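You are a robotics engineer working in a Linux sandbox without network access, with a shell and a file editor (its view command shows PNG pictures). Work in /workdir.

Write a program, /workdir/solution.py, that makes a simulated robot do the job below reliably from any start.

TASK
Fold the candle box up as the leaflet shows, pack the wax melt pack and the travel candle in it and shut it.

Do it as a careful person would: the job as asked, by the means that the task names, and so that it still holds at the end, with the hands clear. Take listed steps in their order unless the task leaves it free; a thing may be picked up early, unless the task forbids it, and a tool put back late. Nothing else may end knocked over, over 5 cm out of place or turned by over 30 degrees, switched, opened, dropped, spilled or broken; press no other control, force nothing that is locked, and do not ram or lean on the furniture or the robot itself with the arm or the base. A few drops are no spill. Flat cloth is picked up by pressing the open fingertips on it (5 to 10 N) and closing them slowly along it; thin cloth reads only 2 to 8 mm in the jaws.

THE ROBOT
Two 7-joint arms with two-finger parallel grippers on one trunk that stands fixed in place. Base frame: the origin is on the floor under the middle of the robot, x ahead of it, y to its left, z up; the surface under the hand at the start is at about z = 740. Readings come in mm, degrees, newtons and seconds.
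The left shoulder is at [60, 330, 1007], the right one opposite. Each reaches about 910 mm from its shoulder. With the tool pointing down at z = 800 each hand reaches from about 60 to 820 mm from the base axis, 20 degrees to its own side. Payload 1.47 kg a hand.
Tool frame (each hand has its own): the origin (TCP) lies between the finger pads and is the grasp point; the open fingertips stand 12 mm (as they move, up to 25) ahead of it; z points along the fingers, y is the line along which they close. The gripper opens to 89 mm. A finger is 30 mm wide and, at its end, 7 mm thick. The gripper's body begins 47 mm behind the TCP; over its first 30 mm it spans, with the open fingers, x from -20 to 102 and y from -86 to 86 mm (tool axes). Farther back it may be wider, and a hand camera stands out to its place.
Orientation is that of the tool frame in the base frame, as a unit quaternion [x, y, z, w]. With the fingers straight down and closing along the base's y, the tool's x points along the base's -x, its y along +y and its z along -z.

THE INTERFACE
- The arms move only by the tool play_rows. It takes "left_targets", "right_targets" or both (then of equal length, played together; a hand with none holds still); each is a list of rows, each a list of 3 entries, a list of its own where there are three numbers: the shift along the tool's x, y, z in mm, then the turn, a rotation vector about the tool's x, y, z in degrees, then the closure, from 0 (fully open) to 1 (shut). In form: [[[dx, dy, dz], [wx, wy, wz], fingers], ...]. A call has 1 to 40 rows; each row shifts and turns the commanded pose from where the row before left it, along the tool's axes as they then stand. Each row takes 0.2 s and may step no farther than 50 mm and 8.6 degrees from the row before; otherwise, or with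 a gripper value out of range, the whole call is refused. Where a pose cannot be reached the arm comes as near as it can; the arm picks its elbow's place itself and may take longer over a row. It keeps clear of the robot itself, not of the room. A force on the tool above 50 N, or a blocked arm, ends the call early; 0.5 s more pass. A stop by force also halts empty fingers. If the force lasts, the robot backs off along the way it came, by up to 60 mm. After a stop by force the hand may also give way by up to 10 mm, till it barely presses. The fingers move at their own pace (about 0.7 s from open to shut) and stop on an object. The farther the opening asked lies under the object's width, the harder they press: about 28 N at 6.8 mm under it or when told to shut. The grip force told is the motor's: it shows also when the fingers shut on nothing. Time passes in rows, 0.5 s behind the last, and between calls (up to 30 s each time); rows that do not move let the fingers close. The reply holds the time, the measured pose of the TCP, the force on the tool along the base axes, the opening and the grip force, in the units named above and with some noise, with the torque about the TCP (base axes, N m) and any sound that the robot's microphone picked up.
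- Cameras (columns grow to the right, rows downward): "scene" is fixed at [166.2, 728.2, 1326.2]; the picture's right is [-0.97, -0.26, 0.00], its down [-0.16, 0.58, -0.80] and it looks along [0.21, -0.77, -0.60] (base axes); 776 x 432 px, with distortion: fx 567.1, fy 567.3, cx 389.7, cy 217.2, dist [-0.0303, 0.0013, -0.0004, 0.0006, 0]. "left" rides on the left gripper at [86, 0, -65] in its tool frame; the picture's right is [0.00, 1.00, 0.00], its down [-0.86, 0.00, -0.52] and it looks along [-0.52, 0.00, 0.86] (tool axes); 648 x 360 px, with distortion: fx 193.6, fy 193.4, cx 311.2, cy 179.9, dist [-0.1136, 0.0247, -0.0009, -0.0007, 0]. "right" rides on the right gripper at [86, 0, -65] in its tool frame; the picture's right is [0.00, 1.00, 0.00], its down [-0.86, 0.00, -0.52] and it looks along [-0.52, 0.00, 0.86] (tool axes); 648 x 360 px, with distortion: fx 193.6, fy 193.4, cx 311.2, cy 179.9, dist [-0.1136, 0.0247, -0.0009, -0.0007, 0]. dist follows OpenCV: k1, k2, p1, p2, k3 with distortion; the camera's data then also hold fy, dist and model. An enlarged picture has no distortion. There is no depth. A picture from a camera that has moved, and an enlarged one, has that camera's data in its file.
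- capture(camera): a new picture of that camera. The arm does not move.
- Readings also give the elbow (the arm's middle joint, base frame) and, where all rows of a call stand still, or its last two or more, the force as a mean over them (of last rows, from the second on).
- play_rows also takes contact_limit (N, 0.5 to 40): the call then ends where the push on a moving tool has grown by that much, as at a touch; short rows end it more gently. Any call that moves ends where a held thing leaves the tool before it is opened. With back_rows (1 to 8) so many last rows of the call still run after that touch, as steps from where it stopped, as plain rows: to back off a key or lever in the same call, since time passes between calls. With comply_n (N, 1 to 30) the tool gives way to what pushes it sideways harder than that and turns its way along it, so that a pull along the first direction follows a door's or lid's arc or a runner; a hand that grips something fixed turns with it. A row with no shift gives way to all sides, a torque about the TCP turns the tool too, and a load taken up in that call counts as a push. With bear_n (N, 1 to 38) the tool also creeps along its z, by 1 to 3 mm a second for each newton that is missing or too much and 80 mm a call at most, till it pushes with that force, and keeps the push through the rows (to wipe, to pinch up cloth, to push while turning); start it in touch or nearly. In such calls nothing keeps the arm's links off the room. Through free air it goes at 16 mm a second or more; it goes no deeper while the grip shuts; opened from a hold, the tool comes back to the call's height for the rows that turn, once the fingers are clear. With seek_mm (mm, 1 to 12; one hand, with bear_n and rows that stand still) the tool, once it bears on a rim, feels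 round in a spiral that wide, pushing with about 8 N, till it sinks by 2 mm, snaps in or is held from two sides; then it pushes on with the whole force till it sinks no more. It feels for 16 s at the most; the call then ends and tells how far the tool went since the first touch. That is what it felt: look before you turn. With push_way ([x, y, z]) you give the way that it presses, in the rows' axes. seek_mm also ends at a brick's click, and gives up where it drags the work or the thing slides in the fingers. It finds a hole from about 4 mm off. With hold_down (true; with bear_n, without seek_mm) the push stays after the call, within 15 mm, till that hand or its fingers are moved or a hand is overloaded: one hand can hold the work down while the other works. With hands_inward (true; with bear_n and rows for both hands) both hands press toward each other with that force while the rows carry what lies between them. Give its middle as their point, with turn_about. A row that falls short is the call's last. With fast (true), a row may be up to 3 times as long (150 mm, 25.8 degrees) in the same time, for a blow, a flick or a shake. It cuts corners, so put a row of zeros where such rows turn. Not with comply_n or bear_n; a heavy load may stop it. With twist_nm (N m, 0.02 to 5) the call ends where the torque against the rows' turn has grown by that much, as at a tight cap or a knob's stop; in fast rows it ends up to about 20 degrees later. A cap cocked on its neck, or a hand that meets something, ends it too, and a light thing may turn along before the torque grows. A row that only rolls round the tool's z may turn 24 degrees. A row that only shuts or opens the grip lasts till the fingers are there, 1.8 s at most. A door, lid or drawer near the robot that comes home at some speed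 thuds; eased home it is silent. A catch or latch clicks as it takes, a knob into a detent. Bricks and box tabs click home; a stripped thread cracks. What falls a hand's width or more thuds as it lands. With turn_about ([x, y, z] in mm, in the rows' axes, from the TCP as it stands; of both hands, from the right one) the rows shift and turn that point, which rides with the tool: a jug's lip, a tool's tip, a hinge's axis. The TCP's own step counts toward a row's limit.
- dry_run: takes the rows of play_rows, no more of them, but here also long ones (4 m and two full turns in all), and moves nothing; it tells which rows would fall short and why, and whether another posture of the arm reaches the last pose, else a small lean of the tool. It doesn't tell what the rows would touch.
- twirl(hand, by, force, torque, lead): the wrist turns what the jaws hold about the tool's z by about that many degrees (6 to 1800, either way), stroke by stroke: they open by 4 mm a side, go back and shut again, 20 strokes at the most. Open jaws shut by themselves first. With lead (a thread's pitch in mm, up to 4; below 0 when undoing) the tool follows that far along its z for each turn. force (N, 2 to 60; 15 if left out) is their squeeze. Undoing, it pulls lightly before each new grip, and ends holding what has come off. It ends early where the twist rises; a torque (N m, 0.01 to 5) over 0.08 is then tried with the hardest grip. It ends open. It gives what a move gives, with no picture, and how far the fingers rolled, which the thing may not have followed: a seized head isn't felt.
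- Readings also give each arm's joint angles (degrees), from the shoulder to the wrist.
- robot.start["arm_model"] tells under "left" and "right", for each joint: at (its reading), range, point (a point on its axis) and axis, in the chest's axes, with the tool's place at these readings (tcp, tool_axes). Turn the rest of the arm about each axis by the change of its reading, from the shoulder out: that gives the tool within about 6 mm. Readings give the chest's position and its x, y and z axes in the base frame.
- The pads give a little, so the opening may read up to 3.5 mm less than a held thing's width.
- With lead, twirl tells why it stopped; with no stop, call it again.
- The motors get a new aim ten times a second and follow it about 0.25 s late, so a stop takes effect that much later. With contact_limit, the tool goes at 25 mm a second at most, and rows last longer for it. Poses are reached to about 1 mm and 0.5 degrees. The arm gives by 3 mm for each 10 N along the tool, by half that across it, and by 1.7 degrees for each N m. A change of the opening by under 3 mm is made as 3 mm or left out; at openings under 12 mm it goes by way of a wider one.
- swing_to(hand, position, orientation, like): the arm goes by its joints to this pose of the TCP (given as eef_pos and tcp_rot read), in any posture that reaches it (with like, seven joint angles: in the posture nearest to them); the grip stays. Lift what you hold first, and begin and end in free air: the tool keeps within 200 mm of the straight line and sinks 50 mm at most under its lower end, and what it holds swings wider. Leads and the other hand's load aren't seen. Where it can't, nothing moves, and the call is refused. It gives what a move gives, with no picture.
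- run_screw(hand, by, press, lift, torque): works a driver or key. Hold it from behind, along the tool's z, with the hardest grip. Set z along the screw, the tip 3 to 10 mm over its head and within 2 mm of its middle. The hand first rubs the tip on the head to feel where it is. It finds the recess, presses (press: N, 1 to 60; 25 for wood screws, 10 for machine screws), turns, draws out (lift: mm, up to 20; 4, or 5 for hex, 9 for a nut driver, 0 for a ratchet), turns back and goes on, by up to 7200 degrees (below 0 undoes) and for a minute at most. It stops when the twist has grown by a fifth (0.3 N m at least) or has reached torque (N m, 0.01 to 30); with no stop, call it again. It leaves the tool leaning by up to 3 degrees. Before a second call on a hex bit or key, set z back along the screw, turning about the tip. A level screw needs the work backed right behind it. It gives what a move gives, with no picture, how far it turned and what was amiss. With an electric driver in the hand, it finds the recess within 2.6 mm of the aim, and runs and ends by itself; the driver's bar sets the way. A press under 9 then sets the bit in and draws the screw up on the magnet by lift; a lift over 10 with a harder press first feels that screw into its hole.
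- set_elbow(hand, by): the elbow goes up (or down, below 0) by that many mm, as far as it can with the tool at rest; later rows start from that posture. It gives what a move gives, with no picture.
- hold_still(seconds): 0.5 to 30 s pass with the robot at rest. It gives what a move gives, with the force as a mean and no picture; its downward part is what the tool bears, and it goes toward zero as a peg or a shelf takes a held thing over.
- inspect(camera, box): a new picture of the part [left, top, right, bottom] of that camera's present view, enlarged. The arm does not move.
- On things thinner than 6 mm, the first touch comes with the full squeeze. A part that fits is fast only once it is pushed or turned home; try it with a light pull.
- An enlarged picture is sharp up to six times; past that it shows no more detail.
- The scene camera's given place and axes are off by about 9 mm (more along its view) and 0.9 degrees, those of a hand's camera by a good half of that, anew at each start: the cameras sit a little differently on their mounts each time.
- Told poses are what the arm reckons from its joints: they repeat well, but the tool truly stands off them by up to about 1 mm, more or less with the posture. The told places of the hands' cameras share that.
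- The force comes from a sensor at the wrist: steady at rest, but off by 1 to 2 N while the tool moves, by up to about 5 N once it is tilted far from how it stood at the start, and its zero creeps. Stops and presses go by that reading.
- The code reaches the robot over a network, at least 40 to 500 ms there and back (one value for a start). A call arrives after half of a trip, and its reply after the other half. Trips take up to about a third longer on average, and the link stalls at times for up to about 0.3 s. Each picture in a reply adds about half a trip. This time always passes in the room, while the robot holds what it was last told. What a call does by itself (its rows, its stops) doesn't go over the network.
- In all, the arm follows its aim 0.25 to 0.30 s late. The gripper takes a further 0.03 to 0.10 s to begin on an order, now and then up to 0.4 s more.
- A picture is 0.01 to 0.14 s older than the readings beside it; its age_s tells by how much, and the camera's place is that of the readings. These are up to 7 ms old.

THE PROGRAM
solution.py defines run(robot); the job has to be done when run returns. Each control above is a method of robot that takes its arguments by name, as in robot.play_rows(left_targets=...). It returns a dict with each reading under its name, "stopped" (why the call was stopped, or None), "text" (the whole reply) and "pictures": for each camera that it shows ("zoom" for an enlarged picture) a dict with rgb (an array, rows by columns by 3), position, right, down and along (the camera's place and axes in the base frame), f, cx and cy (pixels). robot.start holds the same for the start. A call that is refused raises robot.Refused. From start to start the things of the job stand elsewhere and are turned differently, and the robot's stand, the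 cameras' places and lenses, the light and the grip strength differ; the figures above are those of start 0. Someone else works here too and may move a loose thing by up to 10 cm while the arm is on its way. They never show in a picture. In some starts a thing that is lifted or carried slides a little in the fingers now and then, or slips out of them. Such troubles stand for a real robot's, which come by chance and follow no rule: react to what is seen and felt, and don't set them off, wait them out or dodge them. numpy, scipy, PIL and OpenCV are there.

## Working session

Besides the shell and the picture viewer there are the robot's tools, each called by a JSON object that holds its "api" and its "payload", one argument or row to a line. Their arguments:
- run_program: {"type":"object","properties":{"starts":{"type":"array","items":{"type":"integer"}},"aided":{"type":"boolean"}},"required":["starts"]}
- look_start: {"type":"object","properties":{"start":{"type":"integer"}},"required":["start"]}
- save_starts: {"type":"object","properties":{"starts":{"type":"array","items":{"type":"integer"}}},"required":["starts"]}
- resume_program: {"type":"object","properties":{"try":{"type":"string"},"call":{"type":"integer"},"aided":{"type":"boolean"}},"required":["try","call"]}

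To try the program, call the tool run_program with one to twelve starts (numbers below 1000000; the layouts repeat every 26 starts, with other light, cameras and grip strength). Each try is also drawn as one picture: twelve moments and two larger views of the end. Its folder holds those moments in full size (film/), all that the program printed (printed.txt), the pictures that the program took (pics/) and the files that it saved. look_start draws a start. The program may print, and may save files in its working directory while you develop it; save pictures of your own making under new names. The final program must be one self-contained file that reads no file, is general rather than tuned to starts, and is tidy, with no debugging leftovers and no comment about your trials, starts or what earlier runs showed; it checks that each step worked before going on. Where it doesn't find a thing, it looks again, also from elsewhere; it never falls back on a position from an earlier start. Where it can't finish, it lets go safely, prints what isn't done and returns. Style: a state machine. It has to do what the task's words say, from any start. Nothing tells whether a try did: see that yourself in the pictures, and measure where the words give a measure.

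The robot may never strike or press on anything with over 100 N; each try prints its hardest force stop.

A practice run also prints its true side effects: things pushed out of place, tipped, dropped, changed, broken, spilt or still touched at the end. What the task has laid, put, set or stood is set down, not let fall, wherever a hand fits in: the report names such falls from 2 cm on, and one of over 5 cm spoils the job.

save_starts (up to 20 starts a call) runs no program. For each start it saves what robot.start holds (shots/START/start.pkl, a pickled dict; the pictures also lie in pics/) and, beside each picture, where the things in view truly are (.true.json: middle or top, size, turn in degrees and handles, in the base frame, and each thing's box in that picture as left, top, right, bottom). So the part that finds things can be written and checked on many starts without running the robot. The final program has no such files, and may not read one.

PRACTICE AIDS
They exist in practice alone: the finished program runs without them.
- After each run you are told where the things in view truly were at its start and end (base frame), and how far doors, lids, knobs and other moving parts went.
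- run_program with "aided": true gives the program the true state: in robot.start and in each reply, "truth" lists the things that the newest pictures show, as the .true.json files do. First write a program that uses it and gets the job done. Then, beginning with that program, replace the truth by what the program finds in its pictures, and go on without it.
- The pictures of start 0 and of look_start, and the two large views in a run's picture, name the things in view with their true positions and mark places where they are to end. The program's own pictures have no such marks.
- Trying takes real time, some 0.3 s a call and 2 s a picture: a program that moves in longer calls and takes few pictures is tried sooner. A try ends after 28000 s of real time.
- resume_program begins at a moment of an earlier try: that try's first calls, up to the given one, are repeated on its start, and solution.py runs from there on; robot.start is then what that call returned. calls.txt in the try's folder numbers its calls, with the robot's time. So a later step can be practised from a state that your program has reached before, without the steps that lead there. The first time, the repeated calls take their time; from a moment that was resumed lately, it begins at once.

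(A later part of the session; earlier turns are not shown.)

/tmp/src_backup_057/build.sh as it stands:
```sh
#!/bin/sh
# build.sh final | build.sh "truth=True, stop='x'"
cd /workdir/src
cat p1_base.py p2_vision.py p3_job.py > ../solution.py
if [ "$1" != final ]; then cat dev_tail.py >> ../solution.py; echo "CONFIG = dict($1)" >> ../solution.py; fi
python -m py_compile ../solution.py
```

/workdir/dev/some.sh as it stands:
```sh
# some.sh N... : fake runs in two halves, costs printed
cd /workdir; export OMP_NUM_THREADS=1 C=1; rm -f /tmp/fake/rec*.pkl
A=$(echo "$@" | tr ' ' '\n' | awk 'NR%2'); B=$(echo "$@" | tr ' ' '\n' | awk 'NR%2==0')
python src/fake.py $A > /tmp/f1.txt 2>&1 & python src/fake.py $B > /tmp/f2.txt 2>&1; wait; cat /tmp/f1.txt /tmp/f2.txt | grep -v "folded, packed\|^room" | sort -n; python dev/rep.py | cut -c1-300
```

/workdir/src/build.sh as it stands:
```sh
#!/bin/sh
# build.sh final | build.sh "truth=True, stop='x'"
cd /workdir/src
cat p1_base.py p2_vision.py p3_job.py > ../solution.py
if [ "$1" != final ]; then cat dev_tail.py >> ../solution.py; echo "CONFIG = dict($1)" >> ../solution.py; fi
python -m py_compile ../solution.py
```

{"api": "resume_program", "payload": {
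  "try": "077_start221",
  "call": 193,
  "aided": true
}}

```text
start 221: the program ran to its end; ended at 499 s after 59 calls; force stops 0; side effects: none; picture: runs/094_start221/film.png
truly, at the start (base frame, mm): candle box middle [384.0, 93.0, 741.0], turned 174.0 degrees; wax melt pack middle [532.0, -108.0, 752.0], turned 26.0 degrees; candle box inside top [384.0, 91.0, 743.0], turned 174.0 degrees; travel candle middle [547.0, 204.0, 754.0], turned -73.0 degrees; candle box left lid wing middle [445.0, -79.0, 741.0], turned to 0.0 degrees (shut 90.0, open 0.0); candle box left back ear middle [463.0, 1.0, 741.0], turned to 0.0 degrees (shut 90.0, open 0.0); candle box lid middle [367.0, -68.0, 741.0], turned to -0.0 degrees (shut 90.0, open 0.0); candle box lid flap middle [360.0, -142.0, 741.0], turned to 0.0 degrees (shut 90.0, open 0.0); candle box back wall middle [375.0, 10.0, 741.0], turned to -0.0 degrees (shut 90.0, open 0.0); candle box left side middle [472.0, 84.0, 741.0], turned to -0.0 degrees (shut 90.0, open 0.0); candle box right lid wing middle [289.0, -63.0, 741.0], turned to 0.0 degrees (shut 90.0, open 0.0); box leaflet middle [698.0, 30.0, 873.0], turned -90.0 degrees; towel middle [369.0, -261.0, 759.0], its own corners [[276.0, -264.0, 741.0], [359.0, -305.0, 741.0], [493.0, -282.0, 741.0], [440.0, -256.0, 772.0]], 20% lying open; candle box right back ear middle [288.0, 20.0, 741.0], turned to 0.0 degrees (shut 90.0, open 0.0); yellow t-shirt middle [340.0, 436.0, 768.0], its own corners (two of the hem, then the upper outer ends) [[277.0, 454.0, 742.0], [306.0, 367.0, 742.0], [336.0, 340.0, 741.0], [296.0, 518.0, 741.0]], the middle of its top edge [440.0, 415.0, 742.0], 20% lying open; candle box inner wall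 middle [398.0, 221.0, 741.0], turned to 0.0 degrees (shut 90.0, open 0.0)
truly, at the end (base frame, mm): candle box middle [372.0, 137.0, 742.0], turned -174.0 degrees; wax melt pack middle [532.0, -108.0, 752.0], turned 26.0 degrees; candle box inside top [372.0, 136.0, 743.0], turned -174.0 degrees; travel candle middle [547.0, 204.0, 754.0], turned -73.0 degrees; candle box wall top middle [366.0, 198.0, 781.0], turned to 81.6 degrees (shut 90.0, open 0.0); candle box front wall middle [365.0, 201.0, 761.0], turned to 89.3 degrees (shut 90.0, open 0.0); candle box inner wall middle [366.0, 194.0, 762.0], turned to 97.3 degrees (shut 90.0, open 0.0); candle box right side middle [302.0, 130.0, 761.0], turned to 88.5 degrees (shut 90.0, open 0.0); candle box left back ear middle [425.0, 78.0, 761.0], turned to 81.3 degrees (shut 90.0, open 0.0); candle box right back ear middle [331.0, 69.0, 761.0], turned to 82.0 degrees (shut 90.0, open 0.0); candle box left side middle [441.0, 144.0, 761.0], turned to 88.5 degrees (shut 90.0, open 0.0); candle box lid middle [387.0, -24.0, 741.0], turned to 0.0 degrees (shut 90.0, open 0.0); candle box back wall middle [380.0, 54.0, 742.0], turned to -0.0 degrees (shut 90.0, open 0.0); candle box left lid wing middle [466.0, -19.0, 742.0], turned to 1.3 degrees (shut 90.0, open 0.0); candle box right lid wing middle [309.0, -34.0, 742.0], turned to 1.3 degrees (shut 90.0, open 0.0); candle box lid flap middle [395.0, -98.0, 742.0], turned to 0.0 degrees (shut 90.0, open 0.0)
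truly, parts that move: candle box left lid wing turns from 90 (shut) to 0 (open) degrees: 0 at the start, 0 to 1.4 on the way, 1.3 at the end; candle box left back ear turns from 90 (shut) to 0 (open) degrees: 0 at the start, 0 to 81.4 on the way, 81.3 at the end; candle box lid turns from 90 (shut) to 0 (open) degrees: -0 at the start, -0 to 0.1 on the way, 0 at the end; candle box lid flap turns from 90 (shut) to 0 (open) degrees: 0 at the start, 0 to 0 on the way, 0 at the end; candle box back wall turns from 90 (shut) to 0 (open) degrees: -0 at the start, -0.1 to -0 on the way, -0 at the end; candle box left side turns from 90 (shut) to 0 (open) degrees: -0 at the start, -0 to 88.5 on the way, 88.5 at the end; candle box right lid wing turns from 90 (shut) to 0 (open) degrees: 0 at the start, 0 to 1.4 on the way, 1.3 at the end; candle box right back ear turns from 90 (shut) to 0 (open) degrees: 0 at the start, 0 to 82 on the way, 82 at the end
6 -3.2 -13 ]@[66 12 9] w3.3 WT=30 IW=66 LFE=90 box[-3 4 0 -1 0] 
#23 t446 L1488 F F[0.2 1.6 -4 ]@[-34 -46 36] K[-0.7 -2.2 -11.7]@[66 12 9] w3.3 WT=25 IW=83 FW=89 LS=77 box[-3 4 0 -1 0] 
#24 t448 L1488 F F[-2.3 0.7 -11.6]@[-34 -45 30] w35.1 K[-1.1 -2.8 -12.2]@[66 12 8] w3.3 IW=95 LS=79 box[-3 4 0 -1 0] 
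#25 t450 L1488 F F[-1.9 -0.1 -9.3]@[-34 -46 24] w35.1 K[-0.3 -2.4 -10.8]@[66 11 8] w3.3 WT=33 IW=100 LS=81 box[-3 4 0 -1 0] 
#26 t453 L1488 F F[-0.7 -0.3 -1.6]@[-34 -49 18] w2.7 WT=44 LS=84 box[-3 3 1 0 0] stopped in row 7 (left hand): the held thing left the tool; the commanded pose is now the measured one
#27 t454 L1488 F F[0.5 -0.7 -2.1]@[-34 -50 16] w2.7 WT=46 box[-3 2 1 0 0] 
#28 t456 L1488 F w3.3 IW=102 WT=50 box[-3 2 1 0 0] stopped in row 7 (left hand): the held thing left the tool; the commanded pose is now the measured one
#29 t457 L1488 F K[-1.1 1.4 -0.1]@[66 11 8] w3.3 box[-2 2 1 0 0] 
#30 t459 L1488 F F[-0.3 -1.2 -1.7]@[-33 -54 9] K[-0.4 1.7 0 ]@[66 11 8] w3.3 IW=108 WT=53 LS=86 box[-3 2 1 0 0] stopped in row 7 (left hand): the held thing left the tool; the commanded pose is now the measured one
#31 t460 L1488 F F[-0.4 -0.2 -2.2]@[-33 -54 9] w3.3 box[-3 2 1 0 0] 
#32 t463 L1488 F K[-1.3 1.5 0.1]@[66 10 8] w3.3 IW=114 WT=57 box[-3 1 1 0 0] 
#33 t464 L1490 F F[-1.3 -1.5 -3.7]@[-33 -59 8] w9.3 K[0.1 1.8 0 ]@[66 10 8] w3.3 IW=120 WT=59 FW=91 box[-3 1 1 0 0] 
#34 t466 L1492 K F[-0.9 1 -3.6]@[-34 -60 7] w9.3 box[-3 1 1 0 0] 
#35 t469 L1492 K F[0.3 -0.4 -1.7]@[-34 -60 7] w9.3 rq[-45 -23 114 134 32 10 90] box[-3 1 1 0 0] 
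 shadow4 [1.5 0.2 -0.6] 
#38 t472 L1492 K F[-0.4 0 -1.9]@[-31 -59 7] w9.3 rq[-66 -30 136 126 38 6 87] box[0 2 1 0 0] 
#39 t473 L1529 K F[-0.9 0.3 -2.1]@[-31 -59 7] w9.3 rq[-69 -31 139 125 40 5 85] box[0 2 1 0 0] 
#40 t474 L1532 Kbear w9.3 K[-3.2 -1.8 -8.3]@[47 -65 46] rq[-72 -32 143 125 42 2 84] WT=61 box[0 2 1 0 0] 
#41 t477 L1532 Kbear F[2 2.3 -0.5]@[-31 -60 7] w9.3 K[-6.7 -6.2 -21 ]@[47 -66 45] rq[-73 -33 144 125 42 2 84] IW=116 WT=63 LS=87 
#42 t480 L1532 Kbear F[3.6 3.7 -1.3]@[-32 -60 7] w9.6 K[-9.4 -8.1 -30.9]@[46 -67 45] rq[-73 -33 144 125 43 1 83] IW=114 WT=66 
#43 t482 L1532 Kbear F[6.1 4.4 -0.4]@[-32 -61 7] w9.6 K[-10.6 -10.4 -38.7]@[45 -68 44] rq[-74 -33 145 125 43 0 83] IW=108 WT=72 
#44 t484 L1533 K w9.3 rq[-72 -33 142 125 42 3 83] box[1 2 1 0 0] 
#45 t485 L1494 F WT=70 RS=88 box[1 2 1 0 0] 
#46 t486 L1529 K K[-0.2 -1.4 -19.6]@[47 -64 43] rq[-74 -33 145 125 44 0 82] WT=82 IW=97 box[1 2 1 0 0] heard: click, click
#47 t488 L
```

```bash
cd /workdir; sh src/build.sh final; awk 'length>120' solution.py; sh dev/some.sh 13 20 | cut -c1-200; python -m pyflakes solution.py 2>&1 | head; grep -n "open(\|pickle\|truth\|TODO" solution.py; wc -l solution.py; cp solution.py dev/final095.py; mkdir -p dev/good095; cp src/p[123]*.py dev/good095/
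for r in 077 083 086 087; do python - <<E
import glob,os,time
ds=sorted(glob.glob('/workdir/runs/${r}_start*'))
t0=min(os.path.getmtime(d+'/solution.py') for d in ds)
print('$r',' '.join('%s(%d):%.0f'%(d.split('start')[1],int(d.split('start')[1])%26,(os.path.getmtime(d+'/calls.txt')-t0)/60) for d in ds))
E
done
```

```text
13 cnL5 cnR23* fnL28 fnR31* cfL16* cfR10* ffL3 ffR3 ffR17* ffL11 fbL9 fbR9 ffL41* ffR39* ffR31 cfL7* cfR11 cfL8 ccR14* ccL10* ccR6 ccR15 mmR0 mmL3 ppL0 ppR0 ppR6* ppL1 mmR0 mmL2 ttR0 ttR40* ttL34* ccR
20 cnL20 cnR23* fnL13 fnR13 cfL0 cfR28* cfL13* ffR13 ffL14 ffL22* ffR14* fbR5 fbL5 ffR27* ffL21* ffL37 cfR5* cfL5 cfR1 ccL0 ccR7* ccL2 ccL7 ppL2 ppR10 mmL2 mmR1 ppR0 ppL6 mmL3 mmR3 ttL4 ttL16 ttR15* c
fold_front_wall gap 1 18#20(grip-link:529)
COSTS 832#20(survey R)
2 t 688.2000000000005 swings 13.0
python3.13: No module named pyflakes
2015 solution.py
077 213(5):-29975102 214(6):-29975102 215(7):-29975102 216(8):-29975102 217(9):-29975102 218(10):-29975102 219(11):-29975102 220(12):-29975102 221(13):-29975102 222(14):-29975102 223(15):-29975102 224(16):-29975102
083 225(17):-29975223 226(18):-29975223 227(19):-29975223 228(20):-29975223 229(21):-29975223 230(22):-29975223 231(23):-29975223 232(24):-29975223 234(0):-29975223 235(1):-29975223 237(3):-29975223 247(13):-29975223
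086 233(25):-29975350 236(2):-29975350 238(4):-29975350 239(5):-29975350 240(6):-29975350 241(7):-29975350 242(8):-29975350 243(9):-29975350 244(10):-29975350 245(11):-29975350 246(12):-29975350 249(15):-29975350
087 248(14):-29975438 250(16):-29975438 251(17):-29975438 252(18):-29975438 253(19):-29975438 254(20):-29975438 255(21):-29975438 256(22):-29975438 257(23):-29975438 258(24):-29975438 260(0):-29975438 261(1):-29975438
```

{"api": "run_program", "payload": {
  "starts": [259,265,266,267,268,269,270,271,272,273,274,275]
}}

```text
start 259: the program ran to its end; ended at 313 s after 211 calls; force stops 0; side effects: none; picture: runs/095_start259/film.png
truly, at the start (base frame, mm): candle box middle [381.0, 40.0, 742.0], turned 19.0 degrees; wax melt pack middle [552.0, -136.0, 752.0], turned -45.0 degrees; candle box inside top [381.0, 42.0, 743.0], turned 19.0 degrees; travel candle middle [567.0, 142.0, 754.0], turned -103.0 degrees; yellow t-shirt middle [390.0, 336.0, 768.0], its own corners (two of the hem, then the upper outer ends) [[327.0, 354.0, 742.0], [356.0, 266.0, 742.0], [385.0, 240.0, 741.0], [346.0, 418.0, 741.0]], the middle of its top edge [490.0, 315.0, 742.0], 20% lying open; candle box right lid wing middle [401.0, 222.0, 743.0], turned to 0.0 degrees (shut 90.0, open 0.0); candle box inner wall middle [424.0, -82.0, 742.0], turned to 0.0 degrees (shut 90.0, open 0.0); towel middle [419.0, -361.0, 759.0], its own corners [[326.0, -364.0, 741.0], [409.0, -405.0, 741.0], [543.0, -382.0, 741.0], [490.0, -356.0, 772.0]], 20% lying open; candle box wall top middle [416.0, -60.0, 742.0], turned to 0.0 degrees (shut 90.0, open 0.0); candle box right back ear middle [437.0, 148.0, 742.0], turned to -0.0 degrees (shut 90.0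, open 0.0); candle box lid middle [328.0, 193.0, 743.0], turned to 0.2 degrees (shut 90.0, open 0.0); candle box front wall middle [409.0, -39.0, 742.0], turned to 0.0 degrees (shut 90.0, open 0.0); candle box left front ear middle [326.0, -69.0, 742.0], turned to 0.1 degrees (shut 90.0, open 0.0); candle box lid flap middle [303.0, 263.0, 744.0], turned to -0.0 degrees (shut 90.0, open 0.0); candle box back wall middle [354.0, 119.0, 742.0], turned to 0.4 degrees (shut 90.0, open 0.0); candle box right front ear middle [493.0, -11.0, 742.0], turned to -0.0 degrees (shut 90.0, open 0.0)
truly, at the end (base frame, mm): candle box middle [356.0, 20.0, 742.0], turned 17.0 degrees; wax melt pack middle [552.0, -136.0, 752.0], turned -45.0 degrees; candle box inside top [356.0, 22.0, 744.0], turned 17.0 degrees; travel candle middle [567.0, 142.0, 754.0], turned -103.0 degrees; candle box right back ear middle [417.0, 125.0, 744.0], turned to -0.0 degrees (shut 90.0, open 0.0); candle box inner wall middle [393.0, -104.0, 742.0], turned to 0.1 degrees (shut 90.0, open 0.0); candle box wall top middle [386.0, -82.0, 742.0], turned to 0.2 degrees (shut 90.0, open 0.0); candle box front wall middle [380.0, -60.0, 742.0], turned to 1.1 degrees (shut 90.0, open 0.0); candle box right lid wing middle [385.0, 201.0, 747.0], turned to 1.7 degrees (shut 90.0, open 0.0); candle box right front ear middle [465.0, -36.0, 742.0], turned to 1.2 degrees (shut 90.0, open 0.0); candle box left front ear middle [309.0, -82.0, 760.0], turned to 0.2 degrees (shut 90.0, open 0.0); candle box back wall middle [332.0, 101.0, 744.0], turned to 0.9 degrees (shut 90.0, open 0.0); candle box right side middle [441.0, 45.0, 743.0], turned to 1.2 degrees (shut 90.0, open 0.0); candle box lid middle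 [310.0, 176.0, 747.0], turned to 1.1 degrees (shut 90.0, open 0.0); candle box left side middle [285.0, -1.0, 761.0], turned to 74.1 degrees (shut 90.0, open 0.0); candle box left back ear middle [261.0, 78.0, 762.0], turned to -0.4 degrees (shut 90.0, open 0.0)
truly, parts that move: candle box right lid wing turns from 90 (shut) to 0 (open) degrees: 0 at the start, 0 to 3.2 on the way, 1.7 at the end; candle box inner wall turns from 90 (shut) to 0 (open) degrees: 0 at the start, 0 to 0.1 on the way, 0.1 at the end; candle box wall top turns from 90 (shut) to 0 (open) degrees: 0 at the start, 0 to 0.2 on the way, 0.2 at the end; candle box right back ear turns from 90 (shut) to 0 (open) degrees: -0 at the start, -0 to -0 on the way, -0 at the end; candle box lid turns from 90 (shut) to 0 (open) degrees: 0.2 at the start, -1 to 4.4 on the way, 1.1 at the end; candle box front wall turns from 90 (shut) to 0 (open) degrees: 0 at the start, 0 to 3 on the way, 1.1 at the end; candle box left front ear turns from 90 (shut) to 0 (open) degrees: 0.1 at the start, 0.1 to 0.8 on the way, 0.2 at the end; candle box lid flap turns from 90 (shut) to 0 (open) degrees: -0 at the start, -0 to 3.9 on the way, 1.1 at the end
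free_blank: the box was not to be made out.
free_blank: the box was not to be made out.
free_blank: the box was not to be made out.
free_blank: the cloth did not come off the blank.
Not done: free blank and the steps after it.

start 265: the program ran to its end; ended at 787 s after 358 calls; force stops 0; side effects: none; picture: runs/095_start265/film.png
truly, at the start (base frame, mm): candle box middle [420.0, 140.0, 742.0], turned -152.0 degrees; wax melt pack middle [593.0, -189.0, 752.0], turned -172.0 degrees; candle box inside top [421.0, 138.0, 744.0], turned -152.0 degrees; travel candle middle [591.0, 170.0, 754.0], turned -70.0 degrees; candle box left front ear middle [457.0, 256.0, 743.0], turned to -0.0 degrees (shut 90.0, open 0.0); candle box left side middle [498.0, 182.0, 742.0], turned to -0.0 degrees (shut 90.0, open 0.0); candle box front wall middle [380.0, 213.0, 743.0], turned to 0.2 degrees (shut 90.0, open 0.0); candle box wall top middle [369.0, 233.0, 743.0], turned to 0.0 degrees (shut 90.0, open 0.0); yellow t-shirt middle [390.0, 386.0, 768.0], its own corners (two of the hem, then the upper outer ends) [[327.0, 404.0, 742.0], [356.0, 317.0, 742.0], [386.0, 291.0, 741.0], [346.0, 468.0, 741.0]], the middle of its top edge [490.0, 365.0, 742.0], 20% lying open; candle box inner wall middle [358.0, 253.0, 743.0], turned to 0.0 degrees (shut 90.0, open 0.0); candle box lid flap middle [532.0, -68.0, 742.0], turned to -0.0 degrees (shut 90.0, open 0.0); candle box right lid wing middle [429.0, -43.0, 742.0], turned to 0.0 degrees (shut 90.0, open 0.0); candle box left back ear middle [537.0, 109.0, 742.0], turned to 0.3 degrees (shut 90.0, open 0.0); candle box lid middle [497.0, -3.0, 742.0], turned to 0.2 degrees (shut 90.0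, open 0.0); candle box back wall middle [460.0, 66.0, 742.0], turned to 0.3 degrees (shut 90.0, open 0.0); candle box right front ear middle [302.0, 172.0, 743.0], turned to -0.0 degrees (shut 90.0, open 0.0)
truly, at the end (base frame, mm): candle box middle [485.0, 59.0, 741.0], turned -179.0 degrees; candle box inside top [485.0, 57.0, 743.0], turned -179.0 degrees; candle box wall top middle [484.0, 120.0, 781.0], turned to 85.9 degrees (shut 90.0, open 0.0); candle box lid flap middle [484.0, 111.0, 762.0], turned to 84.6 degrees (shut 90.0, open 0.0); candle box inner wall middle [484.0, 116.0, 762.0], turned to 93.1 degrees (shut 90.0, open 0.0); candle box front wall middle [484.0, 123.0, 761.0], turned to 89.2 degrees (shut 90.0, open 0.0); candle box lid middle [485.0, 52.0, 779.0], turned to 94.7 degrees (shut 90.0, open 0.0); candle box right lid wing middle [420.0, 53.0, 764.0], turned to 87.0 degrees (shut 90.0, open 0.0); candle box right side middle [415.0, 58.0, 761.0], turned to 89.3 degrees (shut 90.0, open 0.0); candle box left lid wing middle [550.0, 55.0, 764.0], turned to 87.0 degrees (shut 90.0, open 0.0); candle box left side middle [554.0, 59.0, 761.0], turned to 89.3 degrees (shut 90.0, open 0.0); candle box back wall middle [486.0, -7.0, 761.0], turned to 86.9 degrees (shut 90.0, open 0.0); candle box left back ear middle [532.0, -2.0, 761.0], turned to 89.4 degrees (shut 90.0, open 0.0); box leaflet middle [745.0, -3.0, 873.0], turned -90.0 degrees; yellow t-shirt middle [386.0, 380.0, 764.0], its own corners (two of the hem, then the upper outer ends) [[324.0, 406.0, 742.0], [349.0, 308.0, 743.0], [384.0, 287.0, 756.0], [346.0, 468.0, 741.0]], the middle of its top edge [486.0, 353.0, 742.0], 21% lying open; towel middle [419.0, -311.0,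 759.0], its own corners [[326.0, -314.0, 741.0], [409.0, -355.0, 741.0], [543.0, -332.0, 741.0], [490.0, -306.0, 772.0]], 20% lying open
truly, parts that move: candle box left front ear turns from 90 (shut) to 0 (open) degrees: -0 at the start, -0.3 to 141.3 on the way, 89.5 at the end; candle box left side turns from 90 (shut) to 0 (open) degrees: -0 at the start, -0 to 128.9 on the way, 89.3 at the end; candle box front wall turns from 90 (shut) to 0 (open) degrees: 0.2 at the start, -1.8 to 91.6 on the way, 89.2 at the end; candle box wall top turns from 90 (shut) to 0 (open) degrees: 0 at the start, -0.1 to 87.6 on the way, 85.9 at the end; candle box inner wall turns from 90 (shut) to 0 (open) degrees: 0 at the start, 0 to 121.4 on the way, 93.1 at the end; candle box lid flap turns from 90 (shut) to 0 (open) degrees: -0 at the start, -0.1 to 109 on the way, 84.6 at the end; candle box right lid wing turns from 90 (shut) to 0 (open) degrees: 0 at the start, -0.1 to 98.9 on the way, 87 at the end; candle box left back ear turns from 90 (shut) to 0 (open) degrees: 0.3 at the start, -0.4 to 141.2 on the way, 89.4 at the end
The box is folded, packed and shut.

start 266: the program ran to its end; ended at 691 s after 328 calls; force stops 0; side effects: none; picture: runs/095_start266/film.png
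truly, at the start (base frame, mm): candle box middle [455.0, -68.0, 741.0], turned 144.0 degrees; wax melt pack middle [618.0, -197.0, 752.0], turned 29.0 degrees; candle box inside top [454.0, -69.0, 743.0], turned 144.0 degrees; travel candle middle [613.0, 71.0, 754.0], turned -90.0 degrees; candle box right front ear middle [434.0, 53.0, 741.0], turned to -0.0 degrees (shut 90.0, open 0.0); yellow t-shirt middle [440.0, 286.0, 768.0], its own corners (two of the hem, then the upper outer ends) [[377.0, 304.0, 742.0], [406.0, 217.0, 742.0], [436.0, 190.0, 741.0], [396.0, 368.0, 741.0]], the middle of its top edge [540.0, 265.0, 742.0], 20% lying open; candle box inner wall middle [531.0, 37.0, 741.0], turned to 0.0 degrees (shut 90.0, open 0.0); candle box wall top middle [518.0, 18.0, 741.0], turned to 0.0 degrees (shut 90.0, open 0.0); candle box front wall middle [505.0, 0.0, 741.0], turned to -0.0 degrees (shut 90.0, open 0.0); candle box right side middle [384.0, -16.0, 741.0], turned to 0.0 degrees (shut 90.0, open 0.0); candle box left lid wing middle [422.0, -248.0, 741.0], turned to 0.0 degrees (shut 90.0, open 0.0); candle box lid middle [360.0, -199.0, 741.0], turned to -0.0 degrees (shut 90.0, open 0.0); candle box left back ear middle [478.0, -187.0, 741.0], turned to 0.0 degrees (shut 90.0, open 0.0); candle box back wall middle [406.0, -136.0, 741.0], turned to -0.0 degrees (shut 90.0, open 0.0); candle box lid flap middle [317.0, -259.0, 741.0], turned to 0.0 degrees (shut 90.0, open 0.0); candle box right lid wing middle [295.0, -155.0, 741.0], turned to 0.0 degrees (shut 90.0, open 0.0)
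truly, at the end (base frame, mm): candle box middle [481.0, -39.0, 741.0], turned -180.0 degrees; candle box inside top [481.0, -41.0, 743.0], turned -180.0 degrees; candle box wall top middle [481.0, 22.0, 781.0], turned to 85.3 degrees (shut 90.0, open 0.0); candle box lid flap middle [481.0, 13.0, 763.0], turned to 85.0 degrees (shut 90.0, open 0.0); candle box inner wall middle [481.0, 18.0, 762.0], turned to 93.6 degrees (shut 90.0, open 0.0); candle box front wall middle [481.0, 25.0, 761.0], turned to 89.2 degrees (shut 90.0, open 0.0); candle box lid middle [481.0, -47.0, 779.0], turned to 94.3 degrees (shut 90.0, open 0.0); candle box right lid wing middle [416.0, -45.0, 765.0], turned to 87.0 degrees (shut 90.0, open 0.0); candle box right side middle [412.0, -40.0, 761.0], turned to 89.2 degrees (shut 90.0, open 0.0); candle box left lid wing middle [546.0, -44.0, 765.0], turned to 87.0 degrees (shut 90.0, open 0.0); candle box left side middle [550.0, -39.0, 761.0], turned to 89.2 degrees (shut 90.0, open 0.0); candle box back wall middle [482.0, -105.0, 761.0], turned to 86.8 degrees (shut 90.0, open 0.0); candle box left back ear middle [529.0, -100.0, 761.0], turned to 89.2 degrees (shut 90.0, open 0.0); box leaflet middle [787.0, -95.0, 873.0], turned -94.0 degrees; yellow t-shirt middle [440.0, 286.0, 768.0], its own corners (two of the hem, then the upper outer ends) [[377.0, 304.0, 742.0], [406.0, 217.0, 742.0], [436.0, 190.0, 741.0], [396.0, 368.0, 741.0]], the middle of its top edge [540.0, 265.0, 742.0], 20% lying open; towel middle [469.0, -411.0, 759.0], its own corners [[376.0, -414.0, 741.0], [459.0, -455.0, 741.0], [593.0, -432.0, 741.0], [540.0, -406.0, 772.0]], 20% lying open
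truly, parts that move: candle box right front ear turns from 90 (shut) to 0 (open) degrees: -0 at the start, -0 to 142.6 on the way, 89.5 at the end; candle box inner wall turns from 90 (shut) to 0 (open) degrees: 0 at the start, 0 to 121.1 on the way, 93.6 at the end; candle box wall top turns from 90 (shut) to 0 (open) degrees: 0 at the start, -0.1 to 86.9 on the way, 85.3 at the end; candle box front wall turns from 90 (shut) to 0 (open) degrees: -0 at the start, -1.3 to 91.7 on the way, 89.2 at the end; candle box right side turns from 90 (shut) to 0 (open) degrees: 0 at the start, 0 to 124.7 on the way, 89.2 at the end; candle box left lid wing turns from 90 (shut) to 0 (open) degrees: 0 at the start, -0.1 to 95.3 on the way, 87 at the end; candle box lid turns from 90 (shut) to 0 (open) degrees: -0 at the start, -1.9 to 94.3 on the way, 94.3 at the end; candle box left back ear turns from 90 (shut) to 0 (open) degrees: 0 at the start, -0.1 to 141.4 on the way, 89.2 at the end
The box is folded, packed and shut.

start 267: the program ran to its end; ended at 667 s after 355 calls; force stops 0; side effects: none; picture: runs/095_start267/film.png
truly, at the start (base frame, mm): candle box middle [319.0, 143.0, 741.0], turned -166.0 degrees; wax melt pack middle [522.0, -33.0, 752.0], turned 166.0 degrees; candle box inside top [319.0, 141.0, 743.0], turned -166.0 degrees; travel candle middle [517.0, 217.0, 754.0], turned -112.0 degrees; candle box left lid wing middle [436.0, 3.0, 741.0], turned to 0.0 degrees (shut 90.0, open 0.0); candle box lid flap middle [378.0, -86.0, 741.0], turned to 0.0 degrees (shut 90.0, open 0.0); candle box lid middle [359.0, -14.0, 741.0], turned to -0.0 degrees (shut 90.0, open 0.0); candle box left back ear middle [425.0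, 85.0, 741.0], turned to 0.0 degrees (shut 90.0, open 0.0); box leaflet middle [691.0, 42.0, 873.0], turned -92.0 degrees; candle box right lid wing middle [284.0, -36.0, 741.0], turned to 0.0 degrees (shut 90.0, open 0.0); candle box back wall middle [340.0, 62.0, 741.0], turned to -0.0 degrees (shut 90.0, open 0.0); towel middle [369.0, -261.0, 759.0], its own corners [[276.0, -264.0, 741.0], [359.0, -305.0, 741.0], [493.0, -282.0, 741.0], [440.0, -256.0, 772.0]], 20% lying open; yellow t-shirt middle [340.0, 436.0, 768.0], its own corners (two of the hem, then the upper outer ends) [[277.0, 454.0, 742.0], [306.0, 367.0, 742.0], [336.0, 340.0, 741.0], [296.0, 518.0, 741.0]], the middle of its top edge [440.0, 415.0, 742.0], 20% lying open; candle box right back ear middle [254.0, 41.0, 741.0], turned to 0.0 degrees (shut 90.0, open 0.0); candle box left side middle [405.0, 165.0, 741.0], turned to -0.0 degrees (shut 90.0, open 0.0); candle box left front ear middle [383.0, 247.0, 741.0], turned to -0.0 degrees (shut 90.0, open 0.0)
truly, at the end (base frame, mm): candle box middle [463.0, 111.0, 741.0], turned -179.0 degrees; candle box inside top [463.0, 109.0, 743.0], turned -179.0 degrees; candle box wall top middle [462.0, 172.0, 781.0], turned to 85.4 degrees (shut 90.0, open 0.0); candle box lid flap middle [462.0, 164.0, 764.0], turned to 85.3 degrees (shut 90.0, open 0.0); candle box inner wall middle [462.0, 168.0, 762.0], turned to 93.5 degrees (shut 90.0, open 0.0); candle box front wall middle [462.0, 175.0, 761.0], turned to 89.2 degrees (shut 90.0, open 0.0); candle box lid middle [463.0, 104.0, 780.0], turned to 93.9 degrees (shut 90.0, open 0.0); candle box right lid wing middle [398.0, 106.0, 765.0], turned to 86.9 degrees (shut 90.0, open 0.0); candle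 box right side middle [394.0, 110.0, 761.0], turned to 89.1 degrees (shut 90.0, open 0.0); candle box left lid wing middle [528.0, 107.0, 765.0], turned to 86.9 degrees (shut 90.0, open 0.0); candle box left side middle [532.0, 112.0, 761.0], turned to 89.1 degrees (shut 90.0, open 0.0); candle box back wall middle [464.0, 46.0, 761.0], turned to 86.8 degrees (shut 90.0, open 0.0); candle box left back ear middle [510.0, 51.0, 761.0], turned to 89.2 degrees (shut 90.0, open 0.0); box leaflet middle [691.0, 42.0, 873.0], turned -92.0 degrees; yellow t-shirt middle [340.0, 436.0, 768.0], its own corners (two of the hem, then the upper outer ends) [[277.0, 454.0, 742.0], [306.0, 367.0, 742.0], [336.0, 340.0, 741.0], [296.0, 518.0, 741.0]], the middle of its top edge [440.0, 415.0, 742.0], 21% lying open; folded yellow t-shirt middle [620.0, 428.0, 771.0], turned -89.0 degrees
truly, parts that move: candle box left lid wing turns from 90 (shut) to 0 (open) degrees: 0 at the start, -0.7 to 95.6 on the way, 86.9 at the end; candle box lid flap turns from 90 (shut) to 0 (open) degrees: 0 at the start, -0.1 to 109.1 on the way, 85.3 at the end; candle box lid turns from 90 (shut) to 0 (open) degrees: -0 at the start, -0.5 to 93.9 on the way, 93.9 at the end; candle box left back ear turns from 90 (shut) to 0 (open) degrees: 0 at the start, -0.5 to 141.2 on the way, 89.2 at the end; candle box right lid wing turns from 90 (shut) to 0 (open) degrees: 0 at the start, 0 to 98.2 on the way, 86.9 at the end; candle box back wall turns from 90 (shut) to 0 (open) degrees: -0 at the start, -0.9 to 90.7 on the way, 86.8 at the end; candle box right back ear turns from 90 (shut) to 0 (open) degrees: 0 at the start, 0 to 143 on the way, 89.2 at the end; candle box left side turns from 90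 (shut) to 0 (open) degrees: -0 at the start, -0 to 131.7 on the way, 89.1 at the end
The box is folded, packed and shut.

start 268: the program ran to its end; ended at 664 s after 327 calls; force stops 0; side effects: none; picture: runs/095_start268/film.png
truly, at the start (base frame, mm): candle box middle [436.0, -4.0, 741.0], turned 170.0 degrees; wax melt pack middle [610.0, -216.0, 752.0], turned 137.0 degrees; candle box inside top [436.0, -6.0, 743.0], turned 170.0 degrees; travel candle middle [617.0, 73.0, 754.0], turned -82.0 degrees; yellow t-shirt middle [440.0, 286.0, 768.0], its own corners (two of the hem, then the upper outer ends) [[377.0, 304.0, 742.0], [406.0, 217.0, 742.0], [436.0, 190.0, 741.0], [396.0, 368.0, 741.0]], the middle of its top edge [540.0, 265.0, 742.0], 20% lying open; candle box inner wall middle [459.0, 123.0, 741.0], turned to 0.0 degrees (shut 90.0, open 0.0); candle box wall top middle [455.0, 101.0, 741.0], turned to 0.0 degrees (shut 90.0, open 0.0); candle box front wall middle [451.0, 78.0, 741.0], turned to -0.0 degrees (shut 90.0, open 0.0); candle box lid flap middle [393.0, -237.0, 741.0], turned to 0.0 degrees (shut 90.0, open 0.0); candle box right front ear middle [364.0, 95.0, 741.0], turned to -0.0 degrees (shut 90.0, open 0.0); candle box lid middle [407.0, -164.0, 741.0], turned to -0.0 degrees (shut 90.0, open 0.0); candle box left lid wing middle [484.0, -181.0, 741.0], turned to 0.0 degrees (shut 90.0, open 0.0); candle box right lid wing middle [329.0, -152.0, 741.0], turned to 0.0 degrees (shut 90.0, open 0.0); candle box left front ear middle [538.0, 63.0, 741.0], turned to -0.0 degrees (shut 90.0, open 0.0); candle box back wall middle [421.0, -87.0, 741.0], turned to -0.0 degrees (shut 90.0, open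 0.0); candle box left back ear middle [508.0, -102.0, 741.0], turned to 0.0 degrees (shut 90.0, open 0.0)
truly, at the end (base frame, mm): candle box middle [486.0, -38.0, 741.0], turned -180.0 degrees; candle box inside top [486.0, -39.0, 743.0], turned -180.0 degrees; candle box wall top middle [486.0, 23.0, 781.0], turned to 85.4 degrees (shut 90.0, open 0.0); candle box lid flap middle [486.0, 15.0, 764.0], turned to 85.5 degrees (shut 90.0, open 0.0); candle box inner wall middle [486.0, 19.0, 762.0], turned to 93.5 degrees (shut 90.0, open 0.0); candle box front wall middle [486.0, 27.0, 761.0], turned to 89.2 degrees (shut 90.0, open 0.0); candle box lid middle [486.0, -45.0, 780.0], turned to 93.8 degrees (shut 90.0, open 0.0); candle box right lid wing middle [421.0, -43.0, 766.0], turned to 86.9 degrees (shut 90.0, open 0.0); candle box right side middle [417.0, -38.0, 761.0], turned to 89.0 degrees (shut 90.0, open 0.0); candle box left lid wing middle [552.0, -42.0, 766.0], turned to 86.9 degrees (shut 90.0, open 0.0); candle box left side middle [556.0, -38.0, 761.0], turned to 89.0 degrees (shut 90.0, open 0.0); candle box back wall middle [486.0, -103.0, 761.0], turned to 86.7 degrees (shut 90.0, open 0.0); candle box left back ear middle [534.0, -99.0, 761.0], turned to 89.2 degrees (shut 90.0, open 0.0); box leaflet middle [777.0, -98.0, 873.0], turned -88.0 degrees; yellow t-shirt middle [440.0, 286.0, 768.0], its own corners (two of the hem, then the upper outer ends) [[377.0, 304.0, 742.0], [406.0, 217.0, 742.0], [436.0, 190.0, 741.0], [396.0, 368.0, 741.0]], the middle of its top edge [540.0, 265.0, 742.0], 20% lying open; towel middle [469.0, -411.0, 759.0], its own corners [[376.0, -414.0, 741.0], [459.0, -455.0, 741.0], [593.0, -432.0, 741.0],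 [540.0, -406.0, 772.0]], 20% lying open
truly, parts that move: candle box inner wall turns from 90 (shut) to 0 (open) degrees: 0 at the start, 0 to 121 on the way, 93.5 at the end; candle box wall top turns from 90 (shut) to 0 (open) degrees: 0 at the start, -0.1 to 87.2 on the way, 85.4 at the end; candle box front wall turns from 90 (shut) to 0 (open) degrees: -0 at the start, -1.1 to 91.7 on the way, 89.2 at the end; candle box lid flap turns from 90 (shut) to 0 (open) degrees: 0 at the start, 0 to 109.4 on the way, 85.5 at the end; candle box right front ear turns from 90 (shut) to 0 (open) degrees: -0 at the start, -0 to 142.8 on the way, 89.5 at the end; candle box lid turns from 90 (shut) to 0 (open) degrees: -0 at the start, -0.8 to 93.8 on the way, 93.8 at the end; candle box left lid wing turns from 90 (shut) to 0 (open) degrees: 0 at the start, -0.1 to 95.1 on the way, 86.9 at the end; candle box right lid wing turns from 90 (shut) to 0 (open) degrees: 0 at the start, -0.1 to 97.9 on the way, 86.9 at the end
The box is folded, packed and shut.

start 269: the program ran to its end; ended at 645 s after 334 calls; force stops 0; side effects: none; picture: runs/095_start269/film.png
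truly, at the start (base frame, mm): candle box middle [362.0, -7.0, 741.0], turned 165.0 degrees; wax melt pack middle [560.0, -187.0, 752.0], turned 152.0 degrees; candle box inside top [361.0, -8.0, 743.0], turned 165.0 degrees; travel candle middle [579.0, 110.0, 754.0], turned -65.0 degrees; pink tray middle [680.0, -423.0, 754.0], turned -90.0 degrees; box leaflet middle [745.0, -69.0, 873.0], turned -88.0 degrees; towel middle [419.0, -361.0, 759.0], its own corners [[326.0, -364.0, 741.0], [409.0, -405.0, 741.0], [543.0, -382.0, 741.0], [490.0, -356.0, 772.0]], 20% lying open; yellow t-shirt middle [390.0, 336.0, 768.0], its own corners (two of the hem, then the upper outer ends) [[327.0, 354.0, 742.0], [356.0, 267.0, 742.0], [386.0, 240.0, 741.0], [346.0, 418.0, 741.0]], the middle of its top edge [490.0, 315.0, 742.0], 20% lying open; candle box inner wall middle [394.0, 118.0, 741.0], turned to 0.0 degrees (shut 90.0, open 0.0); candle box wall top middle [388.0, 96.0, 741.0], turned to 0.0 degrees (shut 90.0, open 0.0); candle box left lid wing middle [397.0, -186.0, 741.0], turned to 0.0 degrees (shut 90.0, open 0.0); candle box front wall middle [383.0, 74.0, 741.0], turned to -0.0 degrees (shut 90.0, open 0.0); candle box left back ear middle [426.0, -109.0, 741.0], turned to 0.0 degrees (shut 90.0, open 0.0); candle box left front ear middle [469.0, 53.0, 741.0], turned to -0.0 degrees (shut 90.0, open 0.0); candle box right front ear middle [297.0, 98.0, 741.0], turned to -0.0 degrees (shut 90.0, open 0.0); candle box left side middle [447.0, -29.0, 741.0], turned to -0.0 degrees (shut 90.0, open 0.0)
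truly, at the end (base frame, mm): candle box middle [484.0, 15.0, 741.0], turned -179.0 degrees; candle box inside top [484.0, 13.0, 743.0], turned -179.0 degrees; candle box wall top middle [483.0, 76.0, 781.0], turned to 85.9 degrees (shut 90.0, open 0.0); candle box lid flap middle [483.0, 68.0, 764.0], turned to 85.4 degrees (shut 90.0, open 0.0); candle box inner wall middle [483.0, 72.0, 762.0], turned to 93.1 degrees (shut 90.0, open 0.0); candle box front wall middle [483.0, 80.0, 761.0], turned to 89.2 degrees (shut 90.0, open 0.0); candle box lid middle [484.0, 8.0, 780.0], turned to 93.9 degrees (shut 90.0, open 0.0); candle box right lid wing middle [418.0, 10.0, 765.0], turned to 86.9 degrees (shut 90.0, open 0.0); candle box right side middle [414.0, 14.0, 761.0], turned to 89.1 degrees (shut 90.0, open 0.0); candle box left lid wing middle [549.0, 11.0, 765.0], turned to 86.9 degrees (shut 90.0, open 0.0); candle box left side middle [553.0, 16.0, 761.0], turned to 89.1 degrees (shut 90.0, open 0.0); candle box back wall middle [484.0, -50.0, 761.0], turned to 86.8 degrees (shut 90.0, open 0.0); candle box left back ear middle [531.0, -45.0, 761.0], turned to 89.2 degrees (shut 90.0, open 0.0); box leaflet middle [745.0, -69.0, 873.0], turned -88.0 degrees; yellow t-shirt middle [390.0, 336.0, 768.0], its own corners (two of the hem, then the upper outer ends) [[327.0, 354.0, 742.0], [356.0, 267.0, 742.0], [386.0, 240.0, 741.0], [346.0, 418.0, 741.0]], the middle of its top edge [490.0, 315.0, 742.0], 20% lying open; towel middle [419.0, -361.0, 759.0], its own corners [[326.0, -364.0, 741.0], [409.0, -405.0, 741.0], [543.0, -382.0, 741.0], [490.0, -356.0, 772.0]], 20% lying open
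truly, parts that move: candle box inner wall turns from 90 (shut) to 0 (open) degrees: 0 at the start, 0 to 120.5 on the way, 93.1 at the end; candle box wall top turns from 90 (shut) to 0 (open) degrees: 0 at the start, -0.1 to 87.6 on the way, 85.9 at the end; candle box left lid wing turns from 90 (shut) to 0 (open) degrees: 0 at the start, -1.1 to 94.9 on the way, 86.9 at the end; candle box front wall turns from 90 (shut) to 0 (open) degrees: -0 at the start, -0.9 to 91.6 on the way, 89.2 at the end; candle box left back ear turns from 90 (shut) to 0 (open) degrees: 0 at the start, 0 to 141.8 on the way, 89.2 at the end; candle box left front ear turns from 90 (shut) to 0 (open) degrees: -0 at the start, -0.2 to 141.5 on the way, 89.5 at the end; candle box right front ear turns from 90 (shut) to 0 (open) degrees: -0 at the start, -0 to 142.5 on the way, 89.5 at the end; candle box left side turns from 90 (shut) to 0 (open) degrees: -0 at the start, -0 to 127.1 on the way, 89.1 at the end
The box is folded, packed and shut.

start 270: the program ran to its end; ended at 697 s after 348 calls; force stops 0; side effects: none; picture: runs/095_start270/film.png
truly, at the start (base frame, mm): candle box middle [365.0, 159.0, 741.0], turned -149.0 degrees; wax melt pack middle [567.0, -112.0, 752.0], turned 60.0 degrees; candle box inside top [366.0, 157.0, 743.0], turned -149.0 degrees; travel candle middle [575.0, 211.0, 754.0], turned -109.0 degrees; candle box lid flap middle [486.0, -44.0, 741.0], turned to 0.0 degrees (shut 90.0, open 0.0); candle box lid middle [448.0, 20.0, 741.0], turned to -0.0 degrees (shut 90.0, open 0.0); candle box right lid wing middle [382.0, -23.0, 741.0], turned to 0.0 degrees (shut 90.0, open 0.0); yellow t-shirt middle [390.0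, 436.0, 768.0], its own corners (two of the hem, then the upper outer ends) [[327.0, 454.0, 742.0], [356.0, 367.0, 742.0], [386.0, 340.0, 741.0], [346.0, 518.0, 741.0]], the middle of its top edge [490.0, 415.0, 742.0], 20% lying open; candle box left lid wing middle [517.0, 58.0, 741.0], turned to 0.0 degrees (shut 90.0, open 0.0); candle box back wall middle [408.0, 87.0, 741.0], turned to -0.0 degrees (shut 90.0, open 0.0); candle box left front ear middle [397.0, 277.0, 741.0], turned to -0.0 degrees (shut 90.0, open 0.0); candle box right back ear middle [332.0, 42.0, 741.0], turned to 0.0 degrees (shut 90.0, open 0.0); candle box left back ear middle [483.0, 133.0, 741.0], turned to 0.0 degrees (shut 90.0, open 0.0); towel middle [419.0, -261.0, 759.0], its own corners [[326.0, -264.0, 741.0], [409.0, -305.0, 741.0], [543.0, -282.0, 741.0], [490.0, -256.0, 772.0]], 20% lying open; candle box inner wall middle [298.0, 270.0, 741.0], turned to 0.0 degrees (shut 90.0, open 0.0); candle box left side middle [441.0, 205.0, 741.0], turned to -0.0 degrees (shut 90.0, open 0.0)
truly, at the end (base frame, mm): candle box middle [487.0, 113.0, 741.0], turned 180.0 degrees; candle box inside top [487.0, 112.0, 743.0], turned 180.0 degrees; candle box wall top middle [487.0, 174.0, 781.0], turned to 86.2 degrees (shut 90.0, open 0.0); candle box lid flap middle [487.0, 166.0, 763.0], turned to 84.9 degrees (shut 90.0, open 0.0); candle box inner wall middle [487.0, 171.0, 762.0], turned to 92.8 degrees (shut 90.0, open 0.0); candle box front wall middle [487.0, 178.0, 761.0], turned to 89.2 degrees (shut 90.0, open 0.0); candle box lid middle [487.0, 106.0, 779.0], turned to 94.4 degrees (shut 90.0, open 0.0); candle box right lid wing middle [422.0, 109.0, 765.0], turned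 to 87.0 degrees (shut 90.0, open 0.0); candle box right side middle [418.0, 114.0, 761.0], turned to 89.2 degrees (shut 90.0, open 0.0); candle box left lid wing middle [552.0, 108.0, 765.0], turned to 87.0 degrees (shut 90.0, open 0.0); candle box left side middle [556.0, 113.0, 761.0], turned to 89.2 degrees (shut 90.0, open 0.0); candle box back wall middle [487.0, 48.0, 761.0], turned to 86.8 degrees (shut 90.0, open 0.0); candle box left back ear middle [534.0, 52.0, 761.0], turned to 89.2 degrees (shut 90.0, open 0.0); box leaflet middle [741.0, 33.0, 873.0], turned -90.0 degrees; yellow t-shirt middle [390.0, 436.0, 768.0], its own corners (two of the hem, then the upper outer ends) [[327.0, 454.0, 742.0], [356.0, 367.0, 742.0], [386.0, 340.0, 741.0], [346.0, 518.0, 741.0]], the middle of its top edge [490.0, 415.0, 742.0], 20% lying open; towel middle [419.0, -261.0, 759.0], its own corners [[326.0, -264.0, 741.0], [409.0, -305.0, 741.0], [543.0, -282.0, 741.0], [490.0, -256.0, 772.0]], 20% lying open
truly, parts that move: candle box lid flap turns from 90 (shut) to 0 (open) degrees: 0 at the start, -0.1 to 107.9 on the way, 84.9 at the end; candle box lid turns from 90 (shut) to 0 (open) degrees: -0 at the start, -1.9 to 94.4 on the way, 94.4 at the end; candle box right lid wing turns from 90 (shut) to 0 (open) degrees: 0 at the start, 0 to 100.3 on the way, 87 at the end; candle box left lid wing turns from 90 (shut) to 0 (open) degrees: 0 at the start, -0.4 to 94.4 on the way, 87 at the end; candle box back wall turns from 90 (shut) to 0 (open) degrees: -0 at the start, -0.9 to 90.7 on the way, 86.8 at the end; candle box left front ear turns from 90 (shut) to 0 (open) degrees: -0 at the start, -0.2 to 141.1 on the way, 89.5 at the end; candle box right back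 ear turns from 90 (shut) to 0 (open) degrees: 0 at the start, 0 to 142.3 on the way, 89.2 at the end; candle box left back ear turns from 90 (shut) to 0 (open) degrees: 0 at the start, 0 to 141.9 on the way, 89.2 at the end
The box is folded, packed and shut.

start 271: the program ran to its end; ended at 672 s after 363 calls; force stops 0; side effects: none; picture: runs/095_start271/film.png
truly, at the start (base frame, mm): candle box middle [427.0, 68.0, 741.0], turned -176.0 degrees; wax melt pack middle [583.0, -178.0, 752.0], turned -92.0 degrees; candle box inside top [427.0, 66.0, 743.0], turned -176.0 degrees; travel candle middle [569.0, 170.0, 754.0], turned -93.0 degrees; candle box inner wall middle [418.0, 197.0, 741.0], turned to 0.0 degrees (shut 90.0, open 0.0); yellow t-shirt middle [390.0, 386.0, 768.0], its own corners (two of the hem, then the upper outer ends) [[327.0, 404.0, 742.0], [356.0, 317.0, 742.0], [386.0, 290.0, 741.0], [346.0, 468.0, 741.0]], the middle of its top edge [490.0, 365.0, 742.0], 20% lying open; candle box lid flap middle [442.0, -168.0, 741.0], turned to 0.0 degrees (shut 90.0, open 0.0); candle box wall top middle [420.0, 174.0, 741.0], turned to 0.0 degrees (shut 90.0, open 0.0); candle box left front ear middle [509.0, 158.0, 741.0], turned to -0.0 degrees (shut 90.0, open 0.0); candle box front wall middle [421.0, 151.0, 741.0], turned to -0.0 degrees (shut 90.0, open 0.0); candle box lid middle [437.0, -94.0, 741.0], turned to -0.0 degrees (shut 90.0, open 0.0); towel middle [419.0, -311.0, 759.0], its own corners [[326.0, -314.0, 741.0], [409.0, -355.0, 741.0], [543.0, -332.0, 741.0], [490.0, -306.0, 772.0]], 20% lying open; candle box right lid wing middle [359.0, -102.0, 741.0], turned to 0.0 degrees (shut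 90.0, open 0.0); candle box left lid wing middle [516.0, -92.0, 741.0], turned to 0.0 degrees (shut 90.0, open 0.0); candle box right front ear middle [333.0, 147.0, 741.0], turned to -0.0 degrees (shut 90.0, open 0.0); candle box back wall middle [432.0, -16.0, 741.0], turned to -0.0 degrees (shut 90.0, open 0.0)
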